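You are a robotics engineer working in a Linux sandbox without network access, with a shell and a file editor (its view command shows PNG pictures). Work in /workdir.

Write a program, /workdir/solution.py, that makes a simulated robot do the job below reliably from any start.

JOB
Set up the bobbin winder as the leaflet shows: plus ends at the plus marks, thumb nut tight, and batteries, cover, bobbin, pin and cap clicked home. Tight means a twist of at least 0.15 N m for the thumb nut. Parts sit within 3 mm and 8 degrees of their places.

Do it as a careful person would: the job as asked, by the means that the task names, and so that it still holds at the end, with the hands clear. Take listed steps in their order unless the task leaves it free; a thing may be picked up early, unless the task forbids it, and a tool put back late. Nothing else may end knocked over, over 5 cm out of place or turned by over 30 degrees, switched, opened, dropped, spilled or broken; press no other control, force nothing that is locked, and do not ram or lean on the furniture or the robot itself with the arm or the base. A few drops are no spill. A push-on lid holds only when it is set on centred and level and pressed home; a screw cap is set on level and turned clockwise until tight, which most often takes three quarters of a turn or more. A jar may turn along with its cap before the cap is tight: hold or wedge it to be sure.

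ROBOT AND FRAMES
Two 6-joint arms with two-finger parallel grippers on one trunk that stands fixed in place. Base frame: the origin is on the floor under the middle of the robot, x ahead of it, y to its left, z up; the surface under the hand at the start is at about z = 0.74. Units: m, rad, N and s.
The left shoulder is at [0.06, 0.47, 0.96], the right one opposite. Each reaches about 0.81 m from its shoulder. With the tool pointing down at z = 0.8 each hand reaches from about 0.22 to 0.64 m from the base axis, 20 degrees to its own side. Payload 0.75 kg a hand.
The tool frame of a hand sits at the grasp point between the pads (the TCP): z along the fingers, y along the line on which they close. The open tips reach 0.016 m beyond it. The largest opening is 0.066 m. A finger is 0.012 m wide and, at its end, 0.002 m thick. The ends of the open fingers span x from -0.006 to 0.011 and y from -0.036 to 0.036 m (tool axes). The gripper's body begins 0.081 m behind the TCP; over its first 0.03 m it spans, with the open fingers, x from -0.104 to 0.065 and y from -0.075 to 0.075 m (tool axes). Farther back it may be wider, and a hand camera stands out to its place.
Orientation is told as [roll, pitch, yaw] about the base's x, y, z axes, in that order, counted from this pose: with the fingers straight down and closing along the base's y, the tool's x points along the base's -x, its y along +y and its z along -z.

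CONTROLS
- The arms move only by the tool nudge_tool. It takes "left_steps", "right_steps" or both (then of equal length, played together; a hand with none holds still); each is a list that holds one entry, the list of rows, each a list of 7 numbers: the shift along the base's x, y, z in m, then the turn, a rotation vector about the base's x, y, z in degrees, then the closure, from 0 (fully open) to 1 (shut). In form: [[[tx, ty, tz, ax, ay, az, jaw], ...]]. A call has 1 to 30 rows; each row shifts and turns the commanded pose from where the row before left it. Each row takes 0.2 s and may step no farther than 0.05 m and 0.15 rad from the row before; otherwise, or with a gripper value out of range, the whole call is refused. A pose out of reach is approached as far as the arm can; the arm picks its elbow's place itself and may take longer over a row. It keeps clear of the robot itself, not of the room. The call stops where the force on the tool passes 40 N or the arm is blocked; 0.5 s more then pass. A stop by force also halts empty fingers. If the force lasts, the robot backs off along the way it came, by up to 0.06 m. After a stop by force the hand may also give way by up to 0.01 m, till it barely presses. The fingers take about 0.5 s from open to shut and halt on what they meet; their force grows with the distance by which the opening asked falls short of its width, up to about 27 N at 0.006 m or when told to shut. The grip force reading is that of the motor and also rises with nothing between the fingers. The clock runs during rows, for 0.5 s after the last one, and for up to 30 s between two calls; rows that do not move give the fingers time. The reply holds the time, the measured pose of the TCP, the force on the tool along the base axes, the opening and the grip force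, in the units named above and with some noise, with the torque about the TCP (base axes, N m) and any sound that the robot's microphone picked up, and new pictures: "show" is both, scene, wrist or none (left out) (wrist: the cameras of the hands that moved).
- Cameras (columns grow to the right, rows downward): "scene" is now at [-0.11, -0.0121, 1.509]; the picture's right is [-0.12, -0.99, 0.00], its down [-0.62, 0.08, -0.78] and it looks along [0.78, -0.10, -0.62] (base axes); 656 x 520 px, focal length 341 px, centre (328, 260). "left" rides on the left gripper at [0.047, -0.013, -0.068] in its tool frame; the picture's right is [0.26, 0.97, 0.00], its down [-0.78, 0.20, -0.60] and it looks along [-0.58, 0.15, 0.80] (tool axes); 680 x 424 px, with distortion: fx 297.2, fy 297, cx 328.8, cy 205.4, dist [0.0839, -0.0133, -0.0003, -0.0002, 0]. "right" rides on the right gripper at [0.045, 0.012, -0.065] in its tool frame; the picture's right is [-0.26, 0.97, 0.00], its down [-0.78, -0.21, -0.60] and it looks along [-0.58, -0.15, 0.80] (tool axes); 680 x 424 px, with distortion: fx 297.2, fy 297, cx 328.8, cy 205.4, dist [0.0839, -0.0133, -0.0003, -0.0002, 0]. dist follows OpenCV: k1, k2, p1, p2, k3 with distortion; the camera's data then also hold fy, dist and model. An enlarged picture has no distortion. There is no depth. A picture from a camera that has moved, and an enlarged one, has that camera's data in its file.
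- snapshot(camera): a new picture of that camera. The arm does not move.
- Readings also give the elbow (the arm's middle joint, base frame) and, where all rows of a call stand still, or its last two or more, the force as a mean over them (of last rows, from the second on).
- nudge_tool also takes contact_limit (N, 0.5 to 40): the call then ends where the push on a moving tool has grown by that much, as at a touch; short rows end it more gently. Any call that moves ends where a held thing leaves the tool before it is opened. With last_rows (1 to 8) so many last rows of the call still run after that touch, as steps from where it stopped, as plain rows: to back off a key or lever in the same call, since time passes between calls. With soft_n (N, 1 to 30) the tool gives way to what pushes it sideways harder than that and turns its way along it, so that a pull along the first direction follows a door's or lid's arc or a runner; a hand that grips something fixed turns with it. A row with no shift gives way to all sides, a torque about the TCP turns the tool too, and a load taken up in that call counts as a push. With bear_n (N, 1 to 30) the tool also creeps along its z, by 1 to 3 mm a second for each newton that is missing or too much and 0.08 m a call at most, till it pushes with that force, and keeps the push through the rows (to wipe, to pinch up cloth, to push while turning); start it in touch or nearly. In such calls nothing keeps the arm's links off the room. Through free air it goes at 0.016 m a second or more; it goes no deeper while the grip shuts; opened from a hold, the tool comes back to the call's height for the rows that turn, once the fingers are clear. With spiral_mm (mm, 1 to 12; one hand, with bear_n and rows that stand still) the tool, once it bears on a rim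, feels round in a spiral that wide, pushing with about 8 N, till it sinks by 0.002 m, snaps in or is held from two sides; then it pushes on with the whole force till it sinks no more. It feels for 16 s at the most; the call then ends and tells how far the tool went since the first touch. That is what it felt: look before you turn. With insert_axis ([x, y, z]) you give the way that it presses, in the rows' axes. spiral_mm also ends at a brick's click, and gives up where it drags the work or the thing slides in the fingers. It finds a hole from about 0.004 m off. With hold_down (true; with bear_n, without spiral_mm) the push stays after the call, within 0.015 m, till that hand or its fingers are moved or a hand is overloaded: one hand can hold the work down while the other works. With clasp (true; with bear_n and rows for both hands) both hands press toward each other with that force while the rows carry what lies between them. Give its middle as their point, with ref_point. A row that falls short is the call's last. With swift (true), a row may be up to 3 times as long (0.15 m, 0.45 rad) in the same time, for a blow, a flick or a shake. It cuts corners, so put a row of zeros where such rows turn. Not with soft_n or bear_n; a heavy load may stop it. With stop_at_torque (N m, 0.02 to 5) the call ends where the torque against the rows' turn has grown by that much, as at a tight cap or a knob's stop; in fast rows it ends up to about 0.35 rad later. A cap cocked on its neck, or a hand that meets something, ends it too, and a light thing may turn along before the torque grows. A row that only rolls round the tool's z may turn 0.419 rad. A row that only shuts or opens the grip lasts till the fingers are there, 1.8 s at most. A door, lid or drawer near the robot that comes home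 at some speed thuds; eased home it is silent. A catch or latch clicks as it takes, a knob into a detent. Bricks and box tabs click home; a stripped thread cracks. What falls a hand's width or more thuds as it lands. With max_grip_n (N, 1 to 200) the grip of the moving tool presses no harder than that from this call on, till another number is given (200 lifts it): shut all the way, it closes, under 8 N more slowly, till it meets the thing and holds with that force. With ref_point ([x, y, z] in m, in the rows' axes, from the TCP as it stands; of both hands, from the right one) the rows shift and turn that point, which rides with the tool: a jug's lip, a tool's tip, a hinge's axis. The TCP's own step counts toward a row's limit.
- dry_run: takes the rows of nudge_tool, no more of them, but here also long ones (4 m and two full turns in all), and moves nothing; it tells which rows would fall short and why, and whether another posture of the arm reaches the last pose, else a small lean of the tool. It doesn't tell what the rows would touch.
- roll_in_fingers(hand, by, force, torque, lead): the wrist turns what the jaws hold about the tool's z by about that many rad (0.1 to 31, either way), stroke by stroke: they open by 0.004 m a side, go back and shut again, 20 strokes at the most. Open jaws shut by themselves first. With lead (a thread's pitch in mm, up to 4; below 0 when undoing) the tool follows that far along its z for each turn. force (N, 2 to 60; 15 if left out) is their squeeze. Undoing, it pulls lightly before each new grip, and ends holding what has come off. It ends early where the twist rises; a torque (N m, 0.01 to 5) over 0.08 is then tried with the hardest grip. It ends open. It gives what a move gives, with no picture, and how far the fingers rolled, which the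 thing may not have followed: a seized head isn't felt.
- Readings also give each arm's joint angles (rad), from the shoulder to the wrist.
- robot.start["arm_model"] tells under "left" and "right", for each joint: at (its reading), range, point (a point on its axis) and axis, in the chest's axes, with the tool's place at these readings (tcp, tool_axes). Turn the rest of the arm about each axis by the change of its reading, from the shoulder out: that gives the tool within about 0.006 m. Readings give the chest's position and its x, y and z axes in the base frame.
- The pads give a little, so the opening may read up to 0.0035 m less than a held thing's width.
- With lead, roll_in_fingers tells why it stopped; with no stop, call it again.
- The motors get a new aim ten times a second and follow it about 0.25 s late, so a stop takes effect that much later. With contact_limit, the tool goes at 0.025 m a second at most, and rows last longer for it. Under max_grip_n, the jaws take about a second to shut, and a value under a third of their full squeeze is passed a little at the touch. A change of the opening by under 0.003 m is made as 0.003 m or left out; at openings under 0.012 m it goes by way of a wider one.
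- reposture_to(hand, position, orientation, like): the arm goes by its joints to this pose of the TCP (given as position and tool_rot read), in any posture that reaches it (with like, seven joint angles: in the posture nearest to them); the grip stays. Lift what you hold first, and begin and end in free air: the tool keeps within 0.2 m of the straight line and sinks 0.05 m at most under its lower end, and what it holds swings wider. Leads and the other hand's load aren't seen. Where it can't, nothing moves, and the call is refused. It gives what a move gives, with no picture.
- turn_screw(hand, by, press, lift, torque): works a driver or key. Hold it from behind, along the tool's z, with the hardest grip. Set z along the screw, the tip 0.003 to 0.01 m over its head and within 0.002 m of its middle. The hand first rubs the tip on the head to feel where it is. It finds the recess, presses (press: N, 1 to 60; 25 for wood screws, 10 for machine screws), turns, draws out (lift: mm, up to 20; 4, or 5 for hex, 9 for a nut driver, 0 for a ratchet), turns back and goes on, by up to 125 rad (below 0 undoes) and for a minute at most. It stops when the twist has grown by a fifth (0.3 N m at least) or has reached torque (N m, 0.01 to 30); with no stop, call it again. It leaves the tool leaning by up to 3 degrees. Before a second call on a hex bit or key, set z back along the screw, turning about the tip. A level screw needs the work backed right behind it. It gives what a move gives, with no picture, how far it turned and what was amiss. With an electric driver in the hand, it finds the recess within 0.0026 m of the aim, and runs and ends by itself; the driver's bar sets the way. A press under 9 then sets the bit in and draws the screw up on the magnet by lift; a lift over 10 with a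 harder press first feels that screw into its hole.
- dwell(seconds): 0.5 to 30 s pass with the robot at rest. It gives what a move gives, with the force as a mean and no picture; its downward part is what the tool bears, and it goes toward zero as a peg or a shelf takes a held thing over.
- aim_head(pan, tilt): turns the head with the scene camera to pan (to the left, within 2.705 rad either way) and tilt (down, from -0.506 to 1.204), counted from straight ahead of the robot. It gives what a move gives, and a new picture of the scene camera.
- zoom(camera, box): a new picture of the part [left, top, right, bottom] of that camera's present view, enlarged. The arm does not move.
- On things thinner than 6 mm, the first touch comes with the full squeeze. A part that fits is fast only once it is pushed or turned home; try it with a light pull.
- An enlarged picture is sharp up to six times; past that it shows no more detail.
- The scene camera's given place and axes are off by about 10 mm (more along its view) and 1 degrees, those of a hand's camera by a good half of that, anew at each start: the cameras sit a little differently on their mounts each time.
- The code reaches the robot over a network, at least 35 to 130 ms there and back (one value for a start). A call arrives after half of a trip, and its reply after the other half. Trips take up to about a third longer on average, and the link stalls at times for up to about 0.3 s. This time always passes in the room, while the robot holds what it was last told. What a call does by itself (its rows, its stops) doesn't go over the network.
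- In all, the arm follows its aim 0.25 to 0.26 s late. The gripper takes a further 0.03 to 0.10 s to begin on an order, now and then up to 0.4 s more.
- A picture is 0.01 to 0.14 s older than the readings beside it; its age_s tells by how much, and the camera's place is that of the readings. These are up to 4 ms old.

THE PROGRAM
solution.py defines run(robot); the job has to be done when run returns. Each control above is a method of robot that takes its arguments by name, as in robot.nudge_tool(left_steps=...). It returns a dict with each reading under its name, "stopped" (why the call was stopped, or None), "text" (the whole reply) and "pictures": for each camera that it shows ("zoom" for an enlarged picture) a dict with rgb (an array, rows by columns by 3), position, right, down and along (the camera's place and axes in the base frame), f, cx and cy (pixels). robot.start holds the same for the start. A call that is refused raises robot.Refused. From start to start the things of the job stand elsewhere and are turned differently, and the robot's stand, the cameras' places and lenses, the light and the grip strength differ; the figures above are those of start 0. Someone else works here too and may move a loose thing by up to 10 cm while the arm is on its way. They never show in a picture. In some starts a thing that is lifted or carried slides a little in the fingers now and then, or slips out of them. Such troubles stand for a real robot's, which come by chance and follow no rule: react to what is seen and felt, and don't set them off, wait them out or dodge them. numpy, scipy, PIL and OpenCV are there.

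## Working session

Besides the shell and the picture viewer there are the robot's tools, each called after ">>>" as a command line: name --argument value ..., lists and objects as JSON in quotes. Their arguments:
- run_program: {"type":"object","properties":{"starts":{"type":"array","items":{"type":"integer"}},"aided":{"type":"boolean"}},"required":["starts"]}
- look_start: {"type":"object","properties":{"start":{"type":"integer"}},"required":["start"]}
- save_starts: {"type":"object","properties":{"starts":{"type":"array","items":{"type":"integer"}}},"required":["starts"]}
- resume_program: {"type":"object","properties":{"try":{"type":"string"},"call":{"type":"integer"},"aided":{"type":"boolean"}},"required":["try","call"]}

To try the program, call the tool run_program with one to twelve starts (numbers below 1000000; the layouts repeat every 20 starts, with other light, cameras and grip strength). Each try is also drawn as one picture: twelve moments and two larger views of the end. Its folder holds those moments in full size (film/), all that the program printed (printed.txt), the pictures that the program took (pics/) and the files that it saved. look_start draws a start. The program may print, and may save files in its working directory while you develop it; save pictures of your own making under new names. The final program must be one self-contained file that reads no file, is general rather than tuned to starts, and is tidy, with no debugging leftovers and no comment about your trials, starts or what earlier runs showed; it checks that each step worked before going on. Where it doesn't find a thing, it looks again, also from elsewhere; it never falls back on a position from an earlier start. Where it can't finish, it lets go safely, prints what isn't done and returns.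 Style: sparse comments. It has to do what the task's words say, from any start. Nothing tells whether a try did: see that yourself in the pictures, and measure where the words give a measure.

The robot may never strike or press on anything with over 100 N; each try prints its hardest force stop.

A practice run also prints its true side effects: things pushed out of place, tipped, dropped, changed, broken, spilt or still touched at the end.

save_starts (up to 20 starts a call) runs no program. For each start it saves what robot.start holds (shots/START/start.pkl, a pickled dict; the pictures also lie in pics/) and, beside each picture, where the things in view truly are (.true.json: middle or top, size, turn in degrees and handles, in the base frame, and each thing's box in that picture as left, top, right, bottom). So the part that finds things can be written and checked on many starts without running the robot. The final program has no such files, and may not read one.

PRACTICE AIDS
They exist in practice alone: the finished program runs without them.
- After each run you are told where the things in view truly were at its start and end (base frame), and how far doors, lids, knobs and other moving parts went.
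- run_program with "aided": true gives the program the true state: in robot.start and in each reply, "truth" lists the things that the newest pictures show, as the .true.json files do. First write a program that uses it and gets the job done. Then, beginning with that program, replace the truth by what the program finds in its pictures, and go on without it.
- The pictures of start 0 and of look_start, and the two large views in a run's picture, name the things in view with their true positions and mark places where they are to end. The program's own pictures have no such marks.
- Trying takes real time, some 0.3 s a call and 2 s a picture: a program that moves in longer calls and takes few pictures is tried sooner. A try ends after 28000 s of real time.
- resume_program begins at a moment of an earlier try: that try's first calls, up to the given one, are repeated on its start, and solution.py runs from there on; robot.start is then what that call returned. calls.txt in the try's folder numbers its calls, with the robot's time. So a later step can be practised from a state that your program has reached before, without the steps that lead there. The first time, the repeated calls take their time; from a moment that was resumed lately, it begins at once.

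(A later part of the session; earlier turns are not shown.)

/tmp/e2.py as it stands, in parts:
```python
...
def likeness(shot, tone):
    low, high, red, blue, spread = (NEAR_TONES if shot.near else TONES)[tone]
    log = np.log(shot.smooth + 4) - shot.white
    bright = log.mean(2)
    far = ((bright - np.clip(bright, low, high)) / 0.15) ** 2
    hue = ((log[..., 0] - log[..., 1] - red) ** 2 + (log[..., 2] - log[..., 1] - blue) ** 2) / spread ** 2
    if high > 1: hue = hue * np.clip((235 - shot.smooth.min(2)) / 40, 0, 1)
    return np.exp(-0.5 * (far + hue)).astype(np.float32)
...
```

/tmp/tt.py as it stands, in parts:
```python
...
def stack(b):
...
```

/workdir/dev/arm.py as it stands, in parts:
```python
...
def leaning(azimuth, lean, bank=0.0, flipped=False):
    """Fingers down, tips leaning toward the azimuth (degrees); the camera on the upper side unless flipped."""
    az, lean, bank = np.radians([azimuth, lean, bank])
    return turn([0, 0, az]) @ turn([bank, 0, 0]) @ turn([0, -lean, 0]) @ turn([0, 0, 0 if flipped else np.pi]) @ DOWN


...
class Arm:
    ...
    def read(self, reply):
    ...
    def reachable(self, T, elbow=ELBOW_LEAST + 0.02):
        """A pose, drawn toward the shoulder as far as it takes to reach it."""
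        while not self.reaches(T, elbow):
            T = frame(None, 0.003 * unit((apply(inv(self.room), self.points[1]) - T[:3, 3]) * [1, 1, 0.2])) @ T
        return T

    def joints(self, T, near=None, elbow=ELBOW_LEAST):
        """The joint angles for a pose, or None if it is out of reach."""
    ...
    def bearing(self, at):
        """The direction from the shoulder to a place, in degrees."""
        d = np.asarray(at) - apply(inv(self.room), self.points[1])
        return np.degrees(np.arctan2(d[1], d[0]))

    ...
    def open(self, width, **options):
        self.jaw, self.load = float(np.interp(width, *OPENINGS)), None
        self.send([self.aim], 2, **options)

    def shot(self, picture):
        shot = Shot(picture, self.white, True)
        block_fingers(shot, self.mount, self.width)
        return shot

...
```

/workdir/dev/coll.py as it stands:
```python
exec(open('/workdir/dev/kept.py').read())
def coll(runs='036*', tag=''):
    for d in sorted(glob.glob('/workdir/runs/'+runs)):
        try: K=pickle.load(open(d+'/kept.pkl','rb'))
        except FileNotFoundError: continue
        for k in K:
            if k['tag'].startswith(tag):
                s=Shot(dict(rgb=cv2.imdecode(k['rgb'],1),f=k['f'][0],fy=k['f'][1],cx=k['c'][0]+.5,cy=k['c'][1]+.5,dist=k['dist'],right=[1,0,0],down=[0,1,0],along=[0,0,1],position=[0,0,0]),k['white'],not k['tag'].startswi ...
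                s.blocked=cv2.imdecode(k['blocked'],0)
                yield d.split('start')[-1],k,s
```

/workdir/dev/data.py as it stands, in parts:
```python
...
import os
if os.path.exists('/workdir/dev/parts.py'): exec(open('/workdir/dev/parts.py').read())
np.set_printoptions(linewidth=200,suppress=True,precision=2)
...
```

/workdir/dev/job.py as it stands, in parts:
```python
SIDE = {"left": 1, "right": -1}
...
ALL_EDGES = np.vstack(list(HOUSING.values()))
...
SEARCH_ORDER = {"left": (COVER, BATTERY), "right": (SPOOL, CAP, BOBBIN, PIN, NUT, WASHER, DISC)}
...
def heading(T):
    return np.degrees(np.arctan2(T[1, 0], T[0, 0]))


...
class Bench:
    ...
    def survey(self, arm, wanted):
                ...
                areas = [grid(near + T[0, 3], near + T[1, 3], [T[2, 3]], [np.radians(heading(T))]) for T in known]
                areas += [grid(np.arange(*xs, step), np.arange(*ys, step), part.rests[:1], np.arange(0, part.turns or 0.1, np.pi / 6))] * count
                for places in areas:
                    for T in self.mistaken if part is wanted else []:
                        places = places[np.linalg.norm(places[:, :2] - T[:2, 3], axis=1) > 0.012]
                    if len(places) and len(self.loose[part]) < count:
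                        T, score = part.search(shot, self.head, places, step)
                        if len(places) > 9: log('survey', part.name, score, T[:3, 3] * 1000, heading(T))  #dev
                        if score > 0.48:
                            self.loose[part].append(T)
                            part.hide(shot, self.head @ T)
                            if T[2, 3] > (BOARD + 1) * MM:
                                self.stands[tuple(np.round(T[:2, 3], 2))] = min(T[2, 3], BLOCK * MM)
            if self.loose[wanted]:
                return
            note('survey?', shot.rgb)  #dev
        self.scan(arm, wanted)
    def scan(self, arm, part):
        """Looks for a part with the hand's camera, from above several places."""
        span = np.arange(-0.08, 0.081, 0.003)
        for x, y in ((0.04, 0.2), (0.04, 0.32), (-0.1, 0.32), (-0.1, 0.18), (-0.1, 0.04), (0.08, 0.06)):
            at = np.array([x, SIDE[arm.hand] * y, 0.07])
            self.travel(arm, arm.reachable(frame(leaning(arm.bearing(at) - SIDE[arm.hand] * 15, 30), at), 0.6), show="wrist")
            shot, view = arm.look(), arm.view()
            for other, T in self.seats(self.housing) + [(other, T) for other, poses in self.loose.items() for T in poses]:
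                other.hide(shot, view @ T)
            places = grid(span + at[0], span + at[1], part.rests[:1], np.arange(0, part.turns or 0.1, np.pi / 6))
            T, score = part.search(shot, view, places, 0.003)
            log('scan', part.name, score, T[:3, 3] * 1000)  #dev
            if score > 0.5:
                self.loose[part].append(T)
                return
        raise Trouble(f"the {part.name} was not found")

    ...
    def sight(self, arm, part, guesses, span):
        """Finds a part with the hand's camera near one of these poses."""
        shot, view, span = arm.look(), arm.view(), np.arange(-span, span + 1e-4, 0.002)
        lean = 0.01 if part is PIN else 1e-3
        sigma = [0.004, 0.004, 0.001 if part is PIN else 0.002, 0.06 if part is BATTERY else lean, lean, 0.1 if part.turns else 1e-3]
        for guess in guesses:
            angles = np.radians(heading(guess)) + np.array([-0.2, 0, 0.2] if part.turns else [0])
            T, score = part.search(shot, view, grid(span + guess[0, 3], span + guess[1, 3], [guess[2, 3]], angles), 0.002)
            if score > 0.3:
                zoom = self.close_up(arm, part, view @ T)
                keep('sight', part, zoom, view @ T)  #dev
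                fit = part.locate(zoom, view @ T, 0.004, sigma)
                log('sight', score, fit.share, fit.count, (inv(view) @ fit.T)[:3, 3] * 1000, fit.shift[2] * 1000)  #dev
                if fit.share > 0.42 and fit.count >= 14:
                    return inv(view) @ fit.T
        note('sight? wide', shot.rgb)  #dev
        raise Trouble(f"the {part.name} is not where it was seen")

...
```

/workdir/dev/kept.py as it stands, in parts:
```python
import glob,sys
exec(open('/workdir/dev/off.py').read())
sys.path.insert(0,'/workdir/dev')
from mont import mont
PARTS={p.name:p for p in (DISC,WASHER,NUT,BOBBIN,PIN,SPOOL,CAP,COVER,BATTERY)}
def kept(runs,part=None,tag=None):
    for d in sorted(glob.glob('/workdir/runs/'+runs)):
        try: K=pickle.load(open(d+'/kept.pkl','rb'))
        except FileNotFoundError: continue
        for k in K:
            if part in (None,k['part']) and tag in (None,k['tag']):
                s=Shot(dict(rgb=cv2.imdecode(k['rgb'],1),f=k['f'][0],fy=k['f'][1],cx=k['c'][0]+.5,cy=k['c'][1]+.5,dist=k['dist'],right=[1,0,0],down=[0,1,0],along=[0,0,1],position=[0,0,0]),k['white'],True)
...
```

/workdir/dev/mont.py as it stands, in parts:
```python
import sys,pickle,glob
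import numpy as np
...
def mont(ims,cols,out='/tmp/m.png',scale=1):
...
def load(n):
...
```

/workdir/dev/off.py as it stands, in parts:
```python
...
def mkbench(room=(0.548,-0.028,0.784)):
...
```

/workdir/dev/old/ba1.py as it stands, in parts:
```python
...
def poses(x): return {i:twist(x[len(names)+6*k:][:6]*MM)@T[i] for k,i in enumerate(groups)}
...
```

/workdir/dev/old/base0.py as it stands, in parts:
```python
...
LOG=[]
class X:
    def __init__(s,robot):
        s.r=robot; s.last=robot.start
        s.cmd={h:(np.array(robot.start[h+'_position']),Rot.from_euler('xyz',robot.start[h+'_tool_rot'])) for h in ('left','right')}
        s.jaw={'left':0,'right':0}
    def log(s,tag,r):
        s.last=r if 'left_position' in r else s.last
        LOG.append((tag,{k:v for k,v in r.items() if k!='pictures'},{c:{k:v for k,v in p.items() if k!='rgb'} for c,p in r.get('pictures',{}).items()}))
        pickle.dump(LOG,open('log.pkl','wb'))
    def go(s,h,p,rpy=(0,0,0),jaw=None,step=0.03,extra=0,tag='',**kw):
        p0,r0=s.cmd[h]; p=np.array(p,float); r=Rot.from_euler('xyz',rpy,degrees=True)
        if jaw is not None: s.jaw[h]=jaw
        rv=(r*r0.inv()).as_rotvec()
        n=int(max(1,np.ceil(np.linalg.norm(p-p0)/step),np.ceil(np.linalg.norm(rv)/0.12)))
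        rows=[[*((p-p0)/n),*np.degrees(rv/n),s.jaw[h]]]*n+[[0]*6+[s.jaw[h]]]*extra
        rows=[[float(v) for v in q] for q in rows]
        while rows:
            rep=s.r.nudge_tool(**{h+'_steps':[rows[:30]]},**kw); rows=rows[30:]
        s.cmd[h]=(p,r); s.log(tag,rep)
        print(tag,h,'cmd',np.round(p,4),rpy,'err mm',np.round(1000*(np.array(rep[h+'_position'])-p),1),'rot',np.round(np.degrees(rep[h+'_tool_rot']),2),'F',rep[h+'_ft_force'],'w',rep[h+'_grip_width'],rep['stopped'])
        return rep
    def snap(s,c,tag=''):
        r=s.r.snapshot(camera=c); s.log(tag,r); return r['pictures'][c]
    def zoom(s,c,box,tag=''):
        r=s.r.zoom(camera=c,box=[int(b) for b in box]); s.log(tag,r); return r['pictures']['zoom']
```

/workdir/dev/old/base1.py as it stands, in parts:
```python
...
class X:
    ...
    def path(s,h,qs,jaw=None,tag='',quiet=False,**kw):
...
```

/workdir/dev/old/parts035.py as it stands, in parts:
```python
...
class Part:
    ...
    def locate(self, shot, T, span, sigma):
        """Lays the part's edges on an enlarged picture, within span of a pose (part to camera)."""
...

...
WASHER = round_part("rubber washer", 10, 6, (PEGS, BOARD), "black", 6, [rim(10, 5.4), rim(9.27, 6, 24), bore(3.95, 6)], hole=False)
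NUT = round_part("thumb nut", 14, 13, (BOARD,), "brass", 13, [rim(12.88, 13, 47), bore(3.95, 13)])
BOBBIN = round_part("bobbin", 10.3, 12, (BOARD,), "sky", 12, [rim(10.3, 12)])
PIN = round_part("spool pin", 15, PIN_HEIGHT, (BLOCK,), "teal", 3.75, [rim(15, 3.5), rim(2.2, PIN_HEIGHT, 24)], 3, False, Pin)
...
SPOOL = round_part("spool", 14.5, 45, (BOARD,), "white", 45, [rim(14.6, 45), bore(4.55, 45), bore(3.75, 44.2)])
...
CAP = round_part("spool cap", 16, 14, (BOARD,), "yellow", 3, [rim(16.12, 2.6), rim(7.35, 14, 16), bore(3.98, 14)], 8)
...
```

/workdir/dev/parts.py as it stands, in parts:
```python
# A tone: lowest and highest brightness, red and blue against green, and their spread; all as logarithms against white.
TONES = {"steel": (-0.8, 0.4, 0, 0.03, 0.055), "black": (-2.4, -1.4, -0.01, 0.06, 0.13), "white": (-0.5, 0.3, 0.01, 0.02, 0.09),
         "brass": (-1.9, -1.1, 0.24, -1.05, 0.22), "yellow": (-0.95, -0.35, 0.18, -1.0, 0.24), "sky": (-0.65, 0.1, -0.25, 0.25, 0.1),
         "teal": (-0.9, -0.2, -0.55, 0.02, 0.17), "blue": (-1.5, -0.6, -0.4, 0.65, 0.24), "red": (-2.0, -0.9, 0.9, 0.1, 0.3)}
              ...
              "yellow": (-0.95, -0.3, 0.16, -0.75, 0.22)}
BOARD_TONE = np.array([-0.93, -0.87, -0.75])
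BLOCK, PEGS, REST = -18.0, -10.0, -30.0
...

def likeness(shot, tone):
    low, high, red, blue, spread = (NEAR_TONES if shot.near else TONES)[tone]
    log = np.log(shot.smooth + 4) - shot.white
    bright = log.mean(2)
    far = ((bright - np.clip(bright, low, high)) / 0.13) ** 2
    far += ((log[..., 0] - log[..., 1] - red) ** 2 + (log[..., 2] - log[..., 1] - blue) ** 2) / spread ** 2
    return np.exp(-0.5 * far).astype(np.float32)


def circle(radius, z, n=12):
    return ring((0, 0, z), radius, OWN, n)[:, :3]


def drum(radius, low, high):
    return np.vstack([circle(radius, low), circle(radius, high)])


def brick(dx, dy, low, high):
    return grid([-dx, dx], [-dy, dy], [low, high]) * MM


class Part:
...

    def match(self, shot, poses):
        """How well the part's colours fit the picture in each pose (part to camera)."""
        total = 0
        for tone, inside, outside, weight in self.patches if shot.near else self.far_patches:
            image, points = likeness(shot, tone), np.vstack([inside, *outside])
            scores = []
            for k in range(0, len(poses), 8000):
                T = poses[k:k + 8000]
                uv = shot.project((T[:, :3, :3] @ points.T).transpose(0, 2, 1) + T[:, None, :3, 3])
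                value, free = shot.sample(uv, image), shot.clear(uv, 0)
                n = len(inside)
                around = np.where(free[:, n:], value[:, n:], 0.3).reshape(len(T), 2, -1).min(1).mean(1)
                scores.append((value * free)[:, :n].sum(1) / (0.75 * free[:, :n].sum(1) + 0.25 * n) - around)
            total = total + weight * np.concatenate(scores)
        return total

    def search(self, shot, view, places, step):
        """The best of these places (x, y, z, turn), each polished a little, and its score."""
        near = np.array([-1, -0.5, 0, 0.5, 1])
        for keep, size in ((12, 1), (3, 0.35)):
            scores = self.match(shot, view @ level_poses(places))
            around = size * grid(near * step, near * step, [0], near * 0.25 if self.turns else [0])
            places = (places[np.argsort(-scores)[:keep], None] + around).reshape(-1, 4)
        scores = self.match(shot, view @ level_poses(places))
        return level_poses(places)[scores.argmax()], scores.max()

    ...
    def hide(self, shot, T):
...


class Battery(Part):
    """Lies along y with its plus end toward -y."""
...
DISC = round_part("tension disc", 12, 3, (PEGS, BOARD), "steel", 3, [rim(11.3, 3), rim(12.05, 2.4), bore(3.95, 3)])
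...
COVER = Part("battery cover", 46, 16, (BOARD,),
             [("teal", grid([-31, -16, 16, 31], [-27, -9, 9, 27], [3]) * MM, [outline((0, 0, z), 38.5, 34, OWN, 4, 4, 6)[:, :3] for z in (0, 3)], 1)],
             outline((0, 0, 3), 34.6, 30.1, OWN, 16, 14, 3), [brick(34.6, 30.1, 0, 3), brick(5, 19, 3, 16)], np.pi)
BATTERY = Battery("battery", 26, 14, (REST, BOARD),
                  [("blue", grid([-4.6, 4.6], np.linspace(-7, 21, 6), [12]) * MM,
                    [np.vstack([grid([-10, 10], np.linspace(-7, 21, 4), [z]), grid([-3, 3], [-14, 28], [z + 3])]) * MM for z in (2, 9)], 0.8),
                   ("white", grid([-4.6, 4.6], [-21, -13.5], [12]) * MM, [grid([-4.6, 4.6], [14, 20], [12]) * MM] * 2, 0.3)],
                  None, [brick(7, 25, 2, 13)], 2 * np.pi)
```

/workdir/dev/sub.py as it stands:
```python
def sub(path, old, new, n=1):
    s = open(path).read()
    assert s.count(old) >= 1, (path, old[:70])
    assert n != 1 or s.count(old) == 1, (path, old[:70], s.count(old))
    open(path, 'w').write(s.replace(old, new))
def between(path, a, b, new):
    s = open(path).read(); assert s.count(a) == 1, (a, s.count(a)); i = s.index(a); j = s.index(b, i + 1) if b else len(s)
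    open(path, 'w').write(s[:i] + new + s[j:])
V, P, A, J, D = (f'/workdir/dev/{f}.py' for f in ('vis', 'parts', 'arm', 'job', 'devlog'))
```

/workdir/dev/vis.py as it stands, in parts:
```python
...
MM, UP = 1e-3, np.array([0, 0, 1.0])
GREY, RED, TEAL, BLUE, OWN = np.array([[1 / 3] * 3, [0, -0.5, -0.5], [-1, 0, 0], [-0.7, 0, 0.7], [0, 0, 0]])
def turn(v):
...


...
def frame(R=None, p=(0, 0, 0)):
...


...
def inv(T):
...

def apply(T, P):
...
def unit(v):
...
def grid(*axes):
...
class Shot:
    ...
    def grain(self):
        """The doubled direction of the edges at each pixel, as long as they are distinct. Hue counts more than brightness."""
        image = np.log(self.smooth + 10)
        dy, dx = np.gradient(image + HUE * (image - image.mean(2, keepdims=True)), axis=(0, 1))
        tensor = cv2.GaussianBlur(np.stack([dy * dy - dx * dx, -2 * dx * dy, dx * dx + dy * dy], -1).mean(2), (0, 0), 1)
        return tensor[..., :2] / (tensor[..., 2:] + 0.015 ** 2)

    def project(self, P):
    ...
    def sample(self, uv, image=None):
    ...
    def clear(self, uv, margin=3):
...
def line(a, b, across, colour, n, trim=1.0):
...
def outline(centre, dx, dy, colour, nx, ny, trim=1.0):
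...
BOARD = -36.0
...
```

```bash
cd /workdir; python3 - <<'E'
import sys; sys.path.insert(0,'dev')
from sub import *
sub(V,'image + HUE * (image - image.mean(2, keepdims=True))','3 * image - 2 * image.mean(2, keepdims=True)')
between(P,'TONES = {','BOARD_TONE =','''TONES = {"steel": (-1.2, np.inf, -0.01, 0.04, 0.07), "white": (-0.5, np.inf, 0, 0.03, 0.1), "black": (-2.4, -1.3, -0.01, 0.07, 0.13),
         "brass": (-1.9, -0.9, 0.23, -1.05, 0.25), "yellow": (-1.15, -0.3, 0.17, -1.1, 0.28), "sky": (-0.75, 0.2, -0.26, 0.27, 0.11),
         "teal": (-1.1, -0.2, -0.58, 0.03, 0.19), "blue": (-1.5, -0.4, -0.35, 0.57, 0.24), "red": (-2.0, -0.8, 0.93, 0.1, 0.3)}
NEAR_TONES = {**TONES, "steel": (-1.2, np.inf, -0.01, 0.05, 0.1), "black": (-2.4, -1.15, -0.04, 0.08, 0.1), "teal": (-1.1, -0.1, -0.5, 0.03, 0.19),
              "brass": (-1.9, -0.1, 0.22, -0.98, 0.22), "yellow": (-1.1, -0.1, 0.15, -0.75, 0.24)}
''')
between(P,'def likeness','def circle','''def likeness(shot, tone):
    """How like a tone each pixel is. Where the picture is burnt out, hue tells nothing."""
    low, high, red, blue, spread = (NEAR_TONES if shot.near else TONES)[tone]
    log = np.log(shot.smooth + 4) - shot.white
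    bright = log.mean(2)
    hue = ((log[..., 0] - log[..., 1] - red) ** 2 + (log[..., 2] - log[..., 1] - blue) ** 2) / spread ** 2
    if np.isinf(high):
        hue *= np.clip((235 - shot.smooth.min(2)) / 40, 0, 1)
    return np.exp(-0.5 * (hue + ((bright - np.clip(bright, low, high)) / 0.15) ** 2)).astype(np.float32)


def pictured(shot, poses, points):
    return shot.project((poses[:, :3, :3] @ points.T).transpose(0, 2, 1) + poses[:, None, :3, 3])


def mean_in_view(values, free):
    return (values * free).sum(1) / (0.75 * free.sum(1) + 0.25 * free.shape[1])


''')
between(P,'    def match(self','    def search','''    def match(self, shot, poses):
        """How well the part's colours and outline fit the picture in each pose (part to camera), from 0 to 1."""
        patches, scores = self.patches if shot.near else self.far_patches, []
        images = [likeness(shot, patch[0]) for patch in patches]
        for T in np.array_split(poses, 1 + len(poses) // 4000):
            colour = 0
            for image, (_, inside, outside, weight) in zip(images, patches):
                uv, n = pictured(shot, T, np.vstack([inside, *outside])), len(inside)
                value, free = shot.sample(uv, image), shot.clear(uv, 0)
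                around = np.where(free[:, n:], value[:, n:], 0.3).reshape(len(T), 2, -1).min(1).mean(1)
                colour += weight * (mean_in_view(value[:, :n], free[:, :n]) - around)
            uv = pictured(shot, T, self.edges[:, :3])
            x, y = np.moveaxis(unit(pictured(shot, T, self.edges[:, :3] + 2e-4 * self.edges[:, 3:6]) - uv), -1, 0)
            shape = mean_in_view((shot.sample(uv, shot.grain) * np.stack([x * x - y * y, 2 * x * y], -1)).sum(2), shot.clear(uv, 0))
            scores.append(np.sqrt(np.maximum(0.2 + 0.8 * colour, 0) * np.maximum(shape, 0)))
        return np.concatenate(scores)

''')
sub(P,"                  None, [brick(7, 25, 2, 13)]","                  outline((0, 0, 7), 7, 25, OWN, 8, 0, 4), [brick(7, 25, 2, 13)]")
E
cat > /tmp/e3.py <<'E'
exec(open('/workdir/dev/coll.py').read())
import collections,sys,time
from multiprocessing import Pool
cv2.setNumThreads(1)
def one(a):
    n,k,s=a; R=[]
    tag,hand=k['tag'].split()[:2]
    tr=[(next((P for P in PARTS.values() if name.endswith(P.name)),None),p) for name,p,_ in k['truth']]
    view=k['T']
    for part in SEARCH_ORDER[hand]:
        mine=[p for P,p in tr if P is part]
        ang=np.arange(0,part.turns or .1,np.pi/6); st=0.006 if part is COVER else 0.003
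        if tag=='head':
            ys=np.sort(np.array((-0.18,0.5) if k['tag'].endswith('1') else (-0.04,0.38))*SIDE[hand])
            places=grid(np.arange(*((-0.27,0.22) if k['tag'].endswith('1') else (-0.17,0.17)),st),np.arange(*ys,st),part.rests[:1],ang)
        else:
            sp=np.arange(-0.08,0.081,0.003); places=grid(sp+k['at'][0],sp+k['at'][1],part.rests[:1],ang)
        for _ in range(3 if part in (DISC,BATTERY) else 2):
            t=time.time(); T,sc=part.search(s,view,places,st); t=time.time()-t
            d=min([np.linalg.norm(T[:2,3]/MM-p[:2]) for p in mine],default=99)
            ok=d<5 and (not part.turns or abs((heading(T)+90*(part is COVER)+180*(part is BATTERY))%np.degrees(part.turns)-np.degrees(part.turns)/2)<15)
            R.append((tag,part.name,ok,sc,t,n,*T[:2,3]/MM))
            if not ok: break
            part.hide(s,view@T)
    return R
with Pool(2) as pool: R=sum(pool.map(one,list(coll(tag='head'))+list(coll(tag='scan'))),[])
S=collections.defaultdict(list)
for r in R: S[r[:2]].append(r[2:])
for key,v in sorted(S.items()):
    t=sorted(r[1] for r in v if r[0]); f=sorted((r for r in v if not r[0]),key=lambda r:-r[1])
    print(f'{key[0]:6s}{key[1]:14s}',len(t),'true',np.round(t[:3],2),np.round(np.median(t),2),'false',[(round(r[1],2),r[3],int(r[4]),int(r[5])) for r in f[:2]],'time %.1f'%max(r[2] for r in v))
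E
python3 /tmp/e3.py 2>&1 | sed 's/np.float[0-9]*//g'
```

```text
head  battery        23 true [0.53 0.57 0.59] 0.73 false [((0.93), '69', 8, 198), ((0.82), '66', 8, 198)] time 1.3
head  battery cover  22 true [0.78 0.79 0.79] 0.92 false [((0.26), '66', 223, -110), ((0.24), '69', 85, -157)] time 0.2
head  bobbin         22 true [0.65 0.74 0.75] 0.88 false [((0.08), '62', 198, 143), ((0.06), '49', 4, -37)] time 0.2
head  rubber washer  19 true [0.6  0.66 0.73] 0.83 false [((0.75), '63', 57, -314), ((0.62), '66', 203, -495)] time 0.1
head  spool          22 true [0.77 0.8  0.81] 0.94 false [((0.31), '66', -73, -55), ((0.31), '65', 154, 121)] time 0.3
head  spool cap      22 true [0.39 0.43 0.48] 0.65 false [((0.27), '69', -37, -306), ((0.26), '69', -37, -305)] time 0.2
head  spool pin      22 true [0.53 0.57 0.65] 0.72 false [((0.61), '69', -119, 180), ((0.59), '68', -117, 179)] time 0.2
head  tension disc   39 true [0.4  0.46 0.47] 0.68 false [((0.44), '65', -64, -38), ((0.43), '64', 170, 179)] time 0.2
head  thumb nut      22 true [0.52 0.53 0.54] 0.63 false [((0.13), '61', 223, 44), ((0.1), '57', 223, 53)] time 0.2
scan  battery        21 true [0.59 0.62 0.76] 0.85 false [((0.66), '62', 61, 188), ((0.3), '67', 9, 117)] time 0.3
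scan  battery cover  9 true [0.18 0.24 0.67] 0.68 false [((0.77), '49', -110, 121), ((0.7), '65', -89, 199)] time 0.2
scan  bobbin         11 true [0.32 0.65 0.91] 0.93 false [((0.1), '62', 56, -263), ((0.06), '49', 60, -261)] time 0.1
scan  rubber washer  11 true [0.66 0.75 0.86] 0.94 false [((0.56), '65', 55, -224), ((0.47), '68', -57, -122)] time 0.1
scan  spool          12 true [0.43 0.75 0.79] 0.97 false [((0.56), '66', -48, -97), ((0.43), '69', 58, -275)] time 0.1
scan  spool cap      15 true [0.13 0.14 0.15] 0.41 false [((0.55), '49', -46, -299), ((0.53), '63', -44, -300)] time 0.1
scan  spool pin      11 true [0.58 0.59 0.61] 0.71 false [((0.01), '63', -133, -202), ((0.01), '49', -135, -342)] time 0.1
scan  tension disc   14 true [0.18 0.23 0.24] 0.5 false [((0.63), '67', 54, -269), ((0.41), '62', -134, -256)] time 0.1
scan  thumb nut      12 true [0.4  0.41 0.45] 0.66 false [((0.7), '67', -43, -234), ((0.68), '57', -43, -233)] time 0.1Traceback (most recent call last):
  File "<stdin>", line 4, in <module>
  File "/workdir/dev/sub.py", line 7, in between
    s = open(path).read(); assert s.count(a) == 1, (a, s.count(a)); i = s.index(a); j = s.index(b, i + 1) if b else len(s)
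                                  ^^^^^^^^^^^^^^^
AssertionError: ('TONES = {', 2)
```

```bash
cd /workdir; python3 - <<'E'
import sys; sys.path.insert(0,'dev')
from sub import *
between(P,'\nTONES = {','BOARD_TONE =','''
TONES = {"steel": (-1.2, np.inf, -0.01, 0.04, 0.07), "white": (-0.5, np.inf, 0, 0.03, 0.1), "black": (-2.4, -1.3, -0.01, 0.07, 0.13),
         "brass": (-1.9, -0.9, 0.23, -1.05, 0.25), "yellow": (-1.15, -0.3, 0.17, -1.1, 0.28), "sky": (-0.75, 0.2, -0.26, 0.27, 0.11),
         "teal": (-1.1, -0.2, -0.58, 0.03, 0.19), "blue": (-1.5, -0.4, -0.35, 0.57, 0.24), "red": (-2.0, -0.8, 0.93, 0.1, 0.3)}
NEAR_TONES = {**TONES, "steel": (-1.2, np.inf, -0.01, 0.05, 0.1), "black": (-2.4, -1.15, -0.04, 0.08, 0.1), "teal": (-1.1, -0.1, -0.5, 0.03, 0.19),
              "brass": (-1.9, -0.1, 0.22, -0.98, 0.22), "yellow": (-1.1, -0.1, 0.15, -0.75, 0.24)}
''')
between(P,'def likeness','def circle','''def likeness(shot, tone):
    """How like a tone each pixel is. Where the picture is burnt out, hue tells nothing."""
    low, high, red, blue, spread = (NEAR_TONES if shot.near else TONES)[tone]
    log = np.log(shot.smooth + 4) - shot.white
    bright = log.mean(2)
    hue = ((log[..., 0] - log[..., 1] - red) ** 2 + (log[..., 2] - log[..., 1] - blue) ** 2) / spread ** 2
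    if np.isinf(high):
        hue *= np.clip((235 - shot.smooth.min(2)) / 40, 0, 1)
    return np.exp(-0.5 * (hue + ((bright - np.clip(bright, low, high)) / 0.15) ** 2)).astype(np.float32)


def pictured(shot, poses, points):
    return shot.project((poses[:, :3, :3] @ points.T).transpose(0, 2, 1) + poses[:, None, :3, 3])


def mean_in_view(values, free):
    return (values * free).sum(1) / (0.75 * free.sum(1) + 0.25 * free.shape[1])


''')
between(P,'    def match(self','    def search','''    def match(self, shot, poses):
        """How well the part's colours and outline fit the picture in each pose (part to camera), from 0 to 1."""
        patches, scores = self.patches if shot.near else self.far_patches, []
        images = [likeness(shot, patch[0]) for patch in patches]
        for T in np.array_split(poses, 1 + len(poses) // 4000):
            colour = 0
            for image, (_, inside, outside, weight) in zip(images, patches):
                uv, n = pictured(shot, T, np.vstack([inside, *outside])), len(inside)
                value, free = shot.sample(uv, image), shot.clear(uv, 0)
                around = np.where(free[:, n:], value[:, n:], 0.3).reshape(len(T), 2, -1).min(1).mean(1)
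                colour += weight * (mean_in_view(value[:, :n], free[:, :n]) - around)
            uv = pictured(shot, T, self.edges[:, :3])
            x, y = np.moveaxis(unit(pictured(shot, T, self.edges[:, :3] + 2e-4 * self.edges[:, 3:6]) - uv), -1, 0)
            shape = mean_in_view((shot.sample(uv, shot.grain) * np.stack([x * x - y * y, 2 * x * y], -1)).sum(2), shot.clear(uv, 0))
            scores.append(np.sqrt(np.maximum(0.2 + 0.8 * colour, 0) * np.maximum(shape, 0)))
        return np.concatenate(scores)

''')
sub(P,"                  None, [brick(7, 25, 2, 13)]","                  outline((0, 0, 7), 7, 25, OWN, 0, 8, 4), [brick(7, 25, 2, 13)]")
E
sed -i 's/ok=d<5/ok=d<9/' /tmp/e3.py; python3 /tmp/e3.py 2>&1 | sed 's/np.float[0-9]*//g'
```

```text
head  battery        44 true [0.62 0.62 0.62] 0.71 false [((0.6), '63', -52, -50), ((0.59), '67', 158, -174)] time 2.2
head  battery cover  22 true [0.92 0.92 0.92] 0.95 false [((0.43), '67', 103, 75), ((0.43), '64', 28, 61)] time 0.5
head  bobbin         22 true [0.81 0.83 0.85] 0.88 false [((0.44), '49', 76, -276), ((0.43), '66', 76, -230)] time 0.3
head  rubber washer  22 true [0.6  0.68 0.69] 0.77 false [((0.44), '62', -1, -182), ((0.44), '62', -37, -293)] time 0.4
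head  spool          22 true [0.82 0.83 0.85] 0.88 false [((0.46), '66', 45, -218), ((0.44), '66', 45, -220)] time 0.6
head  spool cap      22 true [0.69 0.7  0.71] 0.77 false [((0.5), '69', -35, -304), ((0.5), '69', -35, -304)] time 0.4
head  spool pin      22 true [0.61 0.62 0.62] 0.68 false [((0.45), '69', -120, 178), ((0.43), '65', 211, -130)] time 0.4
head  tension disc   44 true [0.59 0.59 0.6 ] 0.72 false [((0.43), '66', 5, 177), ((0.43), '64', 170, 178)] time 0.6
head  thumb nut      22 true [0.7  0.7  0.71] 0.75 false [((0.4), '66', 75, -230), ((0.39), '64', 75, -276)] time 0.4
scan  battery        22 true [0.73 0.8  0.82] 0.93 false [((0.5), '62', -138, 241), ((0.49), '65', -140, 228)] time 0.3
scan  battery cover  15 true [0.32 0.34 0.4 ] 0.77 false [((0.35), '49', 53, 193), ((0.34), '57', 119, 203)] time 0.3
scan  bobbin         11 true [0.63 0.87 0.91] 0.94 false [((0.44), '62', 57, -314), ((0.44), '66', 58, -314)] time 0.1
scan  rubber washer  11 true [0.88 0.91 0.94] 0.95 false [((0.64), '65', 56, -223), ((0.5), '67', 55, -224)] time 0.1
scan  spool          11 true [0.95 0.95 0.96] 0.97 false [((0.58), '69', 59, -275), ((0.58), '49', 58, -274)] time 0.2
scan  spool cap      16 true [0.46 0.48 0.52] 0.62 false [((0.72), '69', -43, -298), ((0.71), '66', -45, -298)] time 0.1
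scan  spool pin      16 true [0.25 0.25 0.26] 0.84 false [((0.4), '64', -36, -233), ((0.4), '62', -35, -233)] time 0.1
scan  tension disc   27 true [0.32 0.32 0.34] 0.6 false [((0.44), '68', -52, -104), ((0.43), '57', -50, -103)] time 0.1
scan  thumb nut      19 true [0.46 0.5  0.53] 0.71 false [((0.71), '67', -42, -234), ((0.66), '68', -42, -234)] time 0.1
```

```bash
cd /workdir; python3 - <<'E'
exec(open('/workdir/dev/coll.py').read())
L=[]
for n,k,s in coll(tag='head left 0'):
    if n not in ('49','57','62','63','66','69'): continue
    T=k['T']@frame(None,[0.04,0.2,-0.03]); u,v=s.project(T[:3,3]).astype(int)
    a=s.rgb[v-50:v+40,u-60:u+60].astype(np.uint8)
    b=np.stack([likeness(s,'white'),0*likeness(s,'white'),likeness(s,'blue')],-1)[v-50:v+40,u-60:u+60]*255
    L.append((n,cv2.resize(np.hstack([a,b.astype(np.uint8)]),None,fx=3,fy=3,interpolation=cv2.INTER_CUBIC)))
mont(L,2,scale=1)
E
```

```text
(no output)
```

View /tmp/m.png

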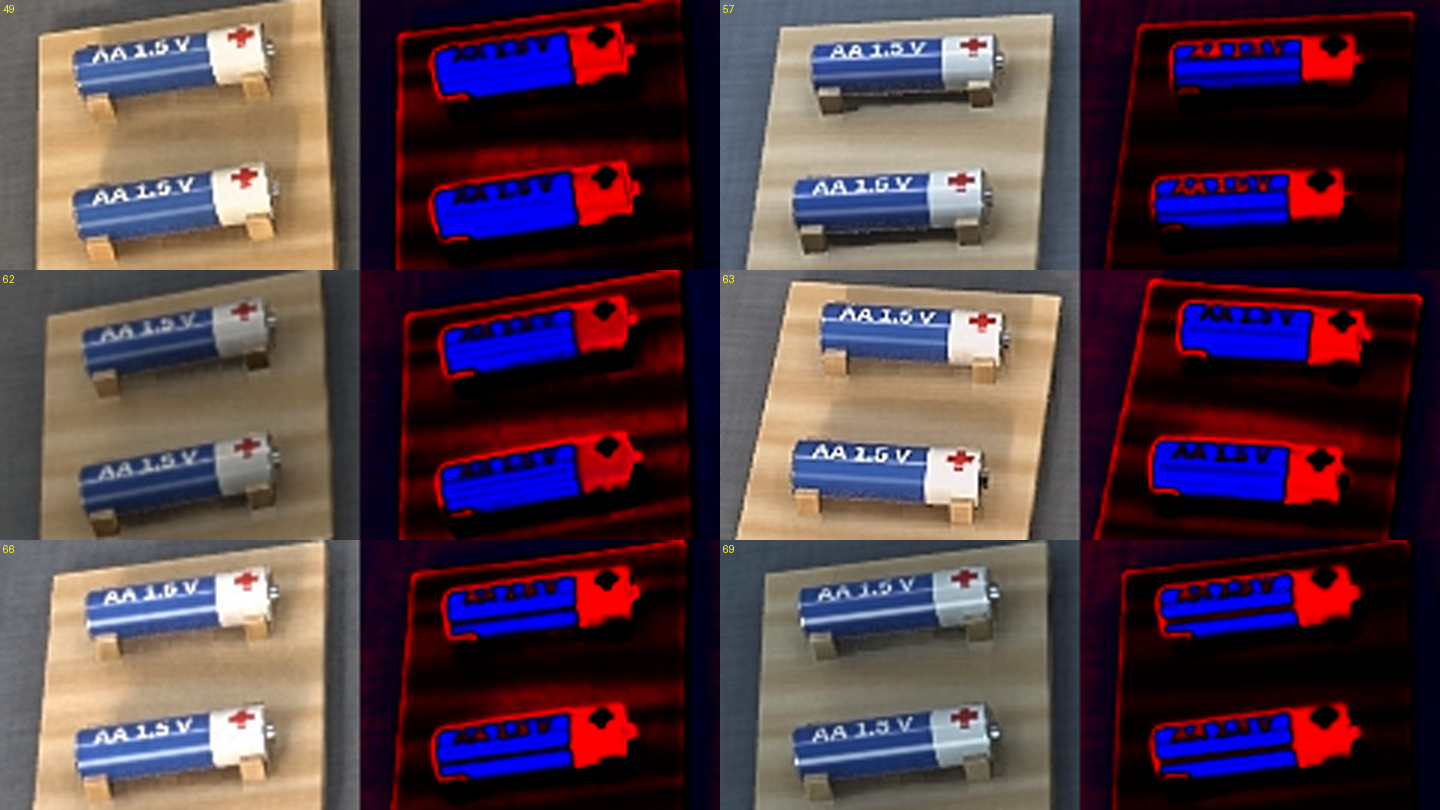

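```bash
cd /workdir; python3 - <<'E'
import sys; sys.path.insert(0,'dev')
from sub import *
sub(P,'"blue": (-1.5, -0.4, -0.35, 0.57, 0.24)','"blue": (-1.5, -0.4, -0.39, 0.6, 0.2)')
between(P,'BATTERY = Battery(',None,'''BATTERY = Battery("battery", 26, 14, (REST, BOARD),
                  [("blue", grid([-4.5, -1.5, 1.5, 4.5], np.linspace(-7, 20, 5), [7]) * MM,
                    [np.vstack([grid([-11, 11], np.linspace(-7, 21, 4), [z]), grid([-3, 3], [-15, 29], [z + 3])]) * MM for z in (2, 9)], 0.8),
                   ("white", grid([-4, 4], [-21, -14], [7]) * MM, [grid([-4, 4], [14, 20], [7]) * MM] * 2, 0.3)],
                  np.vstack([outline((0, 0, 7), 7, 25, OWN, 0, 8, 4)] + [line((-4, y, 10), (4, y, 10), (0, 1, 0), OWN, 5) for y in (-10.4, 24)]),
                  [brick(7, 25, 2, 13)], 2 * np.pi)
''')
E
sed 's/for part in SEARCH_ORDER\[hand\]:/for part in SEARCH_ORDER[hand][:2*(hand=="left")]:/' /tmp/e3.py > /tmp/e4.py;  python3 /tmp/e4.py 2>&1 | sed 's/np.float[0-9]*//g'
cat > /tmp/e5.py <<'E'
exec(open('/workdir/dev/coll.py').read())
import collections
S=collections.defaultdict(list)
for n,k,s in coll(tag='hover'):
    part=PARTS[k['part']]; own=k['own']; view=k['T']@inv(own)
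    if not any(name.endswith(part.name) and np.linalg.norm(p[:2]*MM-own[:2,3])<0.003 for name,p,_ in k['truth']): continue
    sp=np.arange(-0.018,0.0181,0.002)
    T,sc=part.search(s,view,grid(sp+own[0,3],sp+own[1,3],[own[2,3]],[-.2,0,.2] if part.turns else [0]),0.002)
    S[part.name].append([sc,*(T[:2,3]-own[:2,3])/MM,heading(T)])
for key,v in S.items():
    v=np.array(v); print(f'{key:14s}',len(v),np.sort(v[:,0])[:3],v[:,1:].mean(0),np.abs(v[:,1:]).max(0))
E
python3 /tmp/e5.py
```

```text
head  battery        44 true [0.6  0.61 0.61] 0.72 false [((0.55), '66', -148, 318), ((0.52), '69', -149, 317)] time 2.5
head  battery cover  22 true [0.92 0.92 0.92] 0.95 false [((0.43), '67', 103, 75), ((0.43), '64', 28, 61)] time 0.6
scan  battery        22 true [0.67 0.73 0.74] 0.81 false [((0.51), '57', -139, 237), ((0.5), '64', -138, 237)] time 0.5
scan  battery cover  15 true [0.32 0.34 0.4 ] 0.77 false [((0.35), '49', 53, 193), ((0.34), '57', 119, 203)] time 0.4
battery        20 [0.76 0.77 0.79] [-1.13 -0.51 -1.56] [3.65 1.7  2.51]
spool          9 [0.96 0.96 0.96] [-1.74 -0.18  0.  ] [3.   1.65 0.  ]
spool cap      11 [0.83 0.84 0.86] [-2.67 -0.18  0.  ] [5.35 2.   0.  ]
bobbin         11 [0.8  0.83 0.89] [-0.91  0.46  0.  ] [2.   4.35 0.  ]
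spool pin      11 [0.67 0.71 0.72] [-2.   -0.49  0.  ] [3.65 1.7  0.  ]
thumb nut      11 [0.88 0.9  0.92] [-2.9  -0.22  0.  ] [5.35 1.35 0.  ]
rubber washer  11 [0.87 0.92 0.95] [-3.11 -0.52  0.  ] [5. 2. 0.]
tension disc   22 [0.74 0.75 0.75] [-2.41 -1.03  0.  ] [4.35 2.65 0.  ]
battery cover  9 [0.66 0.7  0.7 ] [-0.96 -0.63 -0.28] [4.35 1.65 2.51]
```

```bash
cd /workdir; cat > /tmp/e6.py <<'E'
src=open('/workdir/dev/coll.py').read(); exec(src)
import inspect
code=open('/workdir/dev/parts.py').read()
i=code.index('    def match(self'); j=code.index('    def search')
exec('class X:\n'+code[i:j].replace('scores.append(np.sqrt(np.maximum(0.2 + 0.8 * colour, 0) * np.maximum(shape, 0)))','scores.append(np.c_[colour,shape])'))
for n,k,s in coll(tag='head left 1'):
    view=k['T']; places=grid(np.arange(-0.27,0.22,.003),np.arange(-0.18,0.5,.003),BATTERY.rests[:1],np.arange(12)*np.pi/6)
    out=[]
    for _ in range(3):
        T,sc=BATTERY.search(s,view,places,.003); out+=[sc,*X.match(BATTERY,s,(view@T)[None])[0],T[0,3]*1000]; BATTERY.hide(s,view@T)
    print(n,np.array(out))
E
python3 /tmp/e6.py
```

```text
49 [ 0.77  0.94  0.63 13.5   0.76  0.92  0.62 63.53  0.46  0.29  0.49 12.  ]
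57 [   0.61    0.58    0.56   64.5     0.61    0.63    0.53   14.55    0.47    0.19    0.63 -151.5 ]
61 [  0.66   0.77   0.53  15.     0.63   0.69   0.53  64.5    0.47   0.27   0.52 163.5 ]
62 [ 0.72  0.81  0.62 13.5   0.68  0.71  0.6  63.45  0.47  0.27  0.53 10.5 ]
63 [ 0.79  0.97  0.64 63.    0.78  0.98  0.62 13.5   0.48  0.24  0.6  14.55]
64 [   0.66    0.65    0.6    13.5     0.64    0.6     0.61   64.5     0.45    0.25    0.5  -150.  ]
65 [ 0.69  0.81  0.57 12.98  0.67  0.76  0.55 63.53  0.46  0.15  0.66 24.45]
66 [   0.66    0.7     0.57   13.95    0.65    0.63    0.61   63.98    0.48    0.2     0.63 -149.02]
67 [  0.72   0.86   0.58  12.98   0.68   0.78   0.55  63.98   0.45   0.29   0.46 162.  ]
68 [  0.69   0.81   0.57  13.5    0.68   0.76   0.57  64.05   0.45   0.29   0.47 166.5 ]
69 [  0.62   0.5    0.64  18.     0.6    0.53   0.59  66.45   0.44   0.27   0.47 163.5 ]
```

```bash
cd /workdir; cat > /tmp/e7.py <<'E'
import sys,pickle
old=sys.argv[1]=='old'
exec(open('/workdir/dev/kept.py').read())
if old:
    exec(open('/workdir/dev/old/parts035.py').read())
    PARTS.update({p.name:p for p in (DISC,WASHER,NUT,BOBBIN,PIN,SPOOL,CAP,COVER,BATTERY)})
cv2.setNumThreads(1)
R={}
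for i,(name,part,s,T) in enumerate(kept('035_start4[0237]')):
    tag=name.split()[0]; n=part.name
    if tag=='held':
        lean=0.01 if n=='spool' else 0.03; span,sig=0.005,[0.003,0.003,0.002,1.5*lean,0.01 if n=='battery' else lean,0.03 if part.turns else 1e-3]
    elif tag=='check':
        lean=0.06 if n in('battery','spool pin') else 0.01; span,sig=0.002,[0.002,0.002,0.003,lean,lean if n=='spool pin' else 0.01,0.05 if part.turns else 1e-3]
    else:
        lean=0.01 if n=='spool pin' else 1e-3; span,sig=0.004,[0.004,0.004,0.001 if n=='spool pin' else 0.002,0.06 if n=='battery' else lean,lean,0.1 if part.turns else 1e-3]
    f=part.locate(s,T,span,sig); R[name,n]=(f.count,f.shift)
pickle.dump(R,open(f'/tmp/loc_{sys.argv[1]}.pkl','wb'))
E
(python3 /tmp/e7.py old & python3 /tmp/e7.py new; wait); python3 - <<'E'
import pickle,numpy as np
a,b=(pickle.load(open(f'/tmp/loc_{k}.pkl','rb')) for k in('old','new'))
print(len(a),sum(b[k][0]>a[k][0] for k in a),sum(b[k][0]<a[k][0] for k in a))
for k in a:
    d=(b[k][1]-a[k][1])[:3]*1000
    if np.abs(d).max()>0.5: print(k,a[k][0],b[k][0],d.round(1))
E
```

```text
251 2 9
('sight 35.43 [523]', 'spool pin') 37 34 [0.  0.5 0.1]
```

```bash
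cd /workdir; python3 - <<'E'
import sys; sys.path.insert(0,'dev')
from sub import *
sub(J,'if score > 0.48:','if score > 0.5:')
sub(J,'if score > 0.3:','if score > 0.42:')
E
ls runs/036_start60/pics | grep png | head -24 | tr '\n' ' '; python3 - <<'E'
import glob,cv2,sys
sys.path.insert(0,'/workdir/dev')
from mont import mont
f=sorted(glob.glob('/workdir/runs/036_start60/pics/*_left.png'))[5:9]+sorted(glob.glob('/workdir/runs/036_start60/pics/*_right.png'))[1:5]
mont([(x.split('/')[-1],cv2.imread(x)[...,::-1].copy()) for x in f],4,scale=0.55)
E
```

```text
000_left.png 000_right.png 000_scene.png 007_zoom.png 008_left.png 009_left.png 011_left.png 012_left.png 015_zoom.png 016_zoom.png 017_left.png 019_left.png 020_left.png 022_left.png 025_zoom.png 026_right.png 027_right.png 029_right.png 030_right.png 033_zoom.png 034_right.png 036_right.png 037_right.png 039_right.png 
```

View /tmp/m.png

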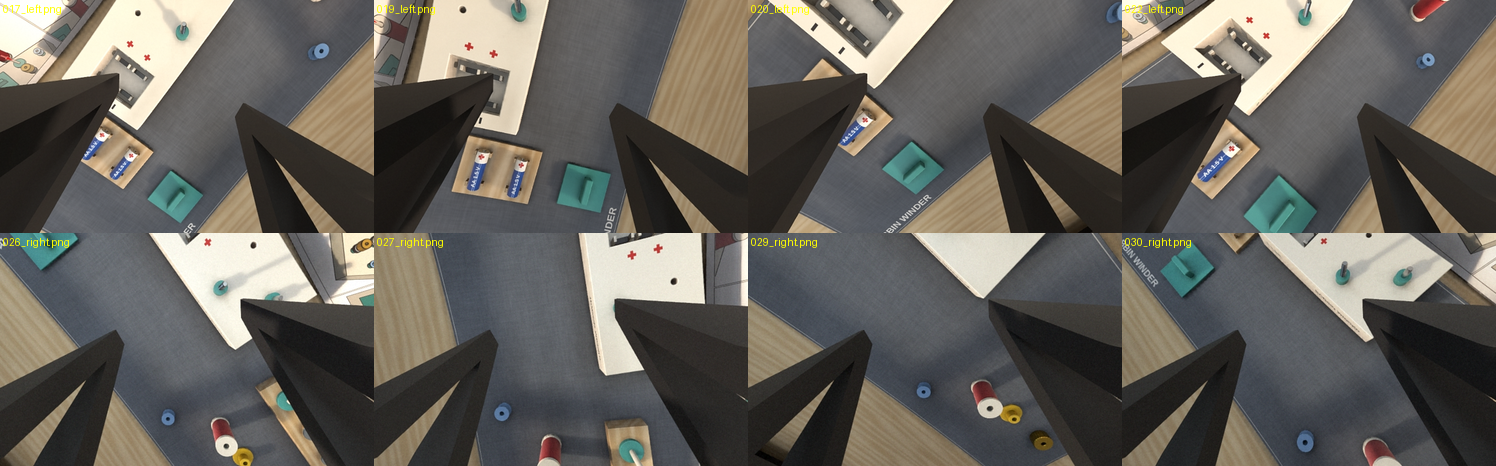

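```bash
cd /workdir; cat > /tmp/c1.py <<'E'
exec(open('/workdir/dev/off.py').read())
for room in ((0.548,-0.028,0.784),(0.551,-0.05,0.784),(0.535,-0.012,0.784)):
  b=mkbench(room)
  for d in ((0,0),(50,0),(100,0),(89,39),(85,-45),(0,60),(60,70),(-70,40)):
    if room[0]!=0.548 and d not in((0,0),(100,0)): continue
    out=[]
    for hand,arm in b.arms.items():
      for mode in (0,1):
        H=frame(None,[d[0]*MM,d[1]*MM,0]); middle=H[:3,3]; bearing=arm.bearing(middle); inward=-turn([0,0,np.radians(bearing)])[:,0]
        dist=np.linalg.norm((middle-apply(inv(arm.room),arm.points[1]))[:2]); c=[]
        for height,swing,lean,elbow in ((0.16,22,30,0.7),(0.12,48,33,0.7),(0.10,18,19,0.7),(0.11,20,45,1.45)):
            l=min(55,lean+mode*300*max(0,dist-0.70))
            T=arm.reachable(frame(leaning(bearing-SIDE[hand]*swing,l),middle+0.03*inward+height*UP),elbow)
            q=arm.joints(T)
            s=arm.shot(arm.robot.start['pictures'][hand])
            c.append(int(s.clear(s.project(apply(inv(T@arm.mount)@H,ALL_EDGES[:,:3]))).sum()) if q is not None else -1)
        out.append(f'{hand[0]} {dist:.3f} {c}' if not mode else f'{c}')
    print(room[:2],d,*out)
E
python3 /tmp/c1.py
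```

```text
(0.548, -0.028) (0, 0) l 0.697 [264, 196, 186, 224] [264, 196, 186, 224] r 0.659 [280, 250, 194, 276] [280, 250, 194, 276]
(0.548, -0.028) (50, 0) l 0.733 [214, 187, 102, 195] [275, 209, 196, 234] r 0.696 [277, 203, 134, 225] [277, 203, 134, 225]
(0.548, -0.028) (100, 0) l 0.771 [195, 125, 54, 149] [273, 205, 210, 230] r 0.736 [192, 158, 91, 189] [288, 216, 175, 263]
(0.548, -0.028) (89, 39) l 0.737 [208, 181, 95, 194] [268, 203, 195, 242] r 0.751 [187, 110, 49, 148] [288, 243, 188, 256]
(0.548, -0.028) (85, -45) l 0.789 [154, 126, 28, 104] [273, 183, 236, 214] r 0.697 [269, 198, 139, 232] [269, 198, 139, 232]
(0.548, -0.028) (0, 60) l 0.656 [274, 269, 206, 258] [274, 269, 206, 258] r 0.700 [258, 196, 98, 211] [258, 196, 111, 211]
(0.548, -0.028) (60, 70) l 0.695 [258, 192, 179, 229] [258, 192, 179, 229] r 0.750 [178, 117, 62, 148] [289, 243, 183, 254]
(0.548, -0.028) (-70, 40) l 0.620 [281, 269, 212, 279] [281, 269, 212, 279] r 0.638 [280, 247, 202, 287] [280, 247, 202, 287]
(0.551, -0.05) (0, 0) l 0.715 [231, 190, 137, 200] [271, 191, 189, 241] r 0.646 [282, 252, 195, 285] [282, 252, 195, 285]
(0.551, -0.05) (100, 0) l 0.787 [163, 120, 22, 114] [270, 185, 233, 216] r 0.725 [214, 167, 94, 205] [285, 205, 159, 259]
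(0.535, -0.012) (0, 0) l 0.677 [280, 255, 199, 246] [280, 255, 199, 246] r 0.660 [281, 247, 195, 277] [281, 247, 195, 277]
(0.535, -0.012) (100, 0) l 0.750 [197, 156, 86, 191] [272, 213, 202, 243] r 0.735 [191, 156, 91, 188] [289, 215, 173, 263]
```

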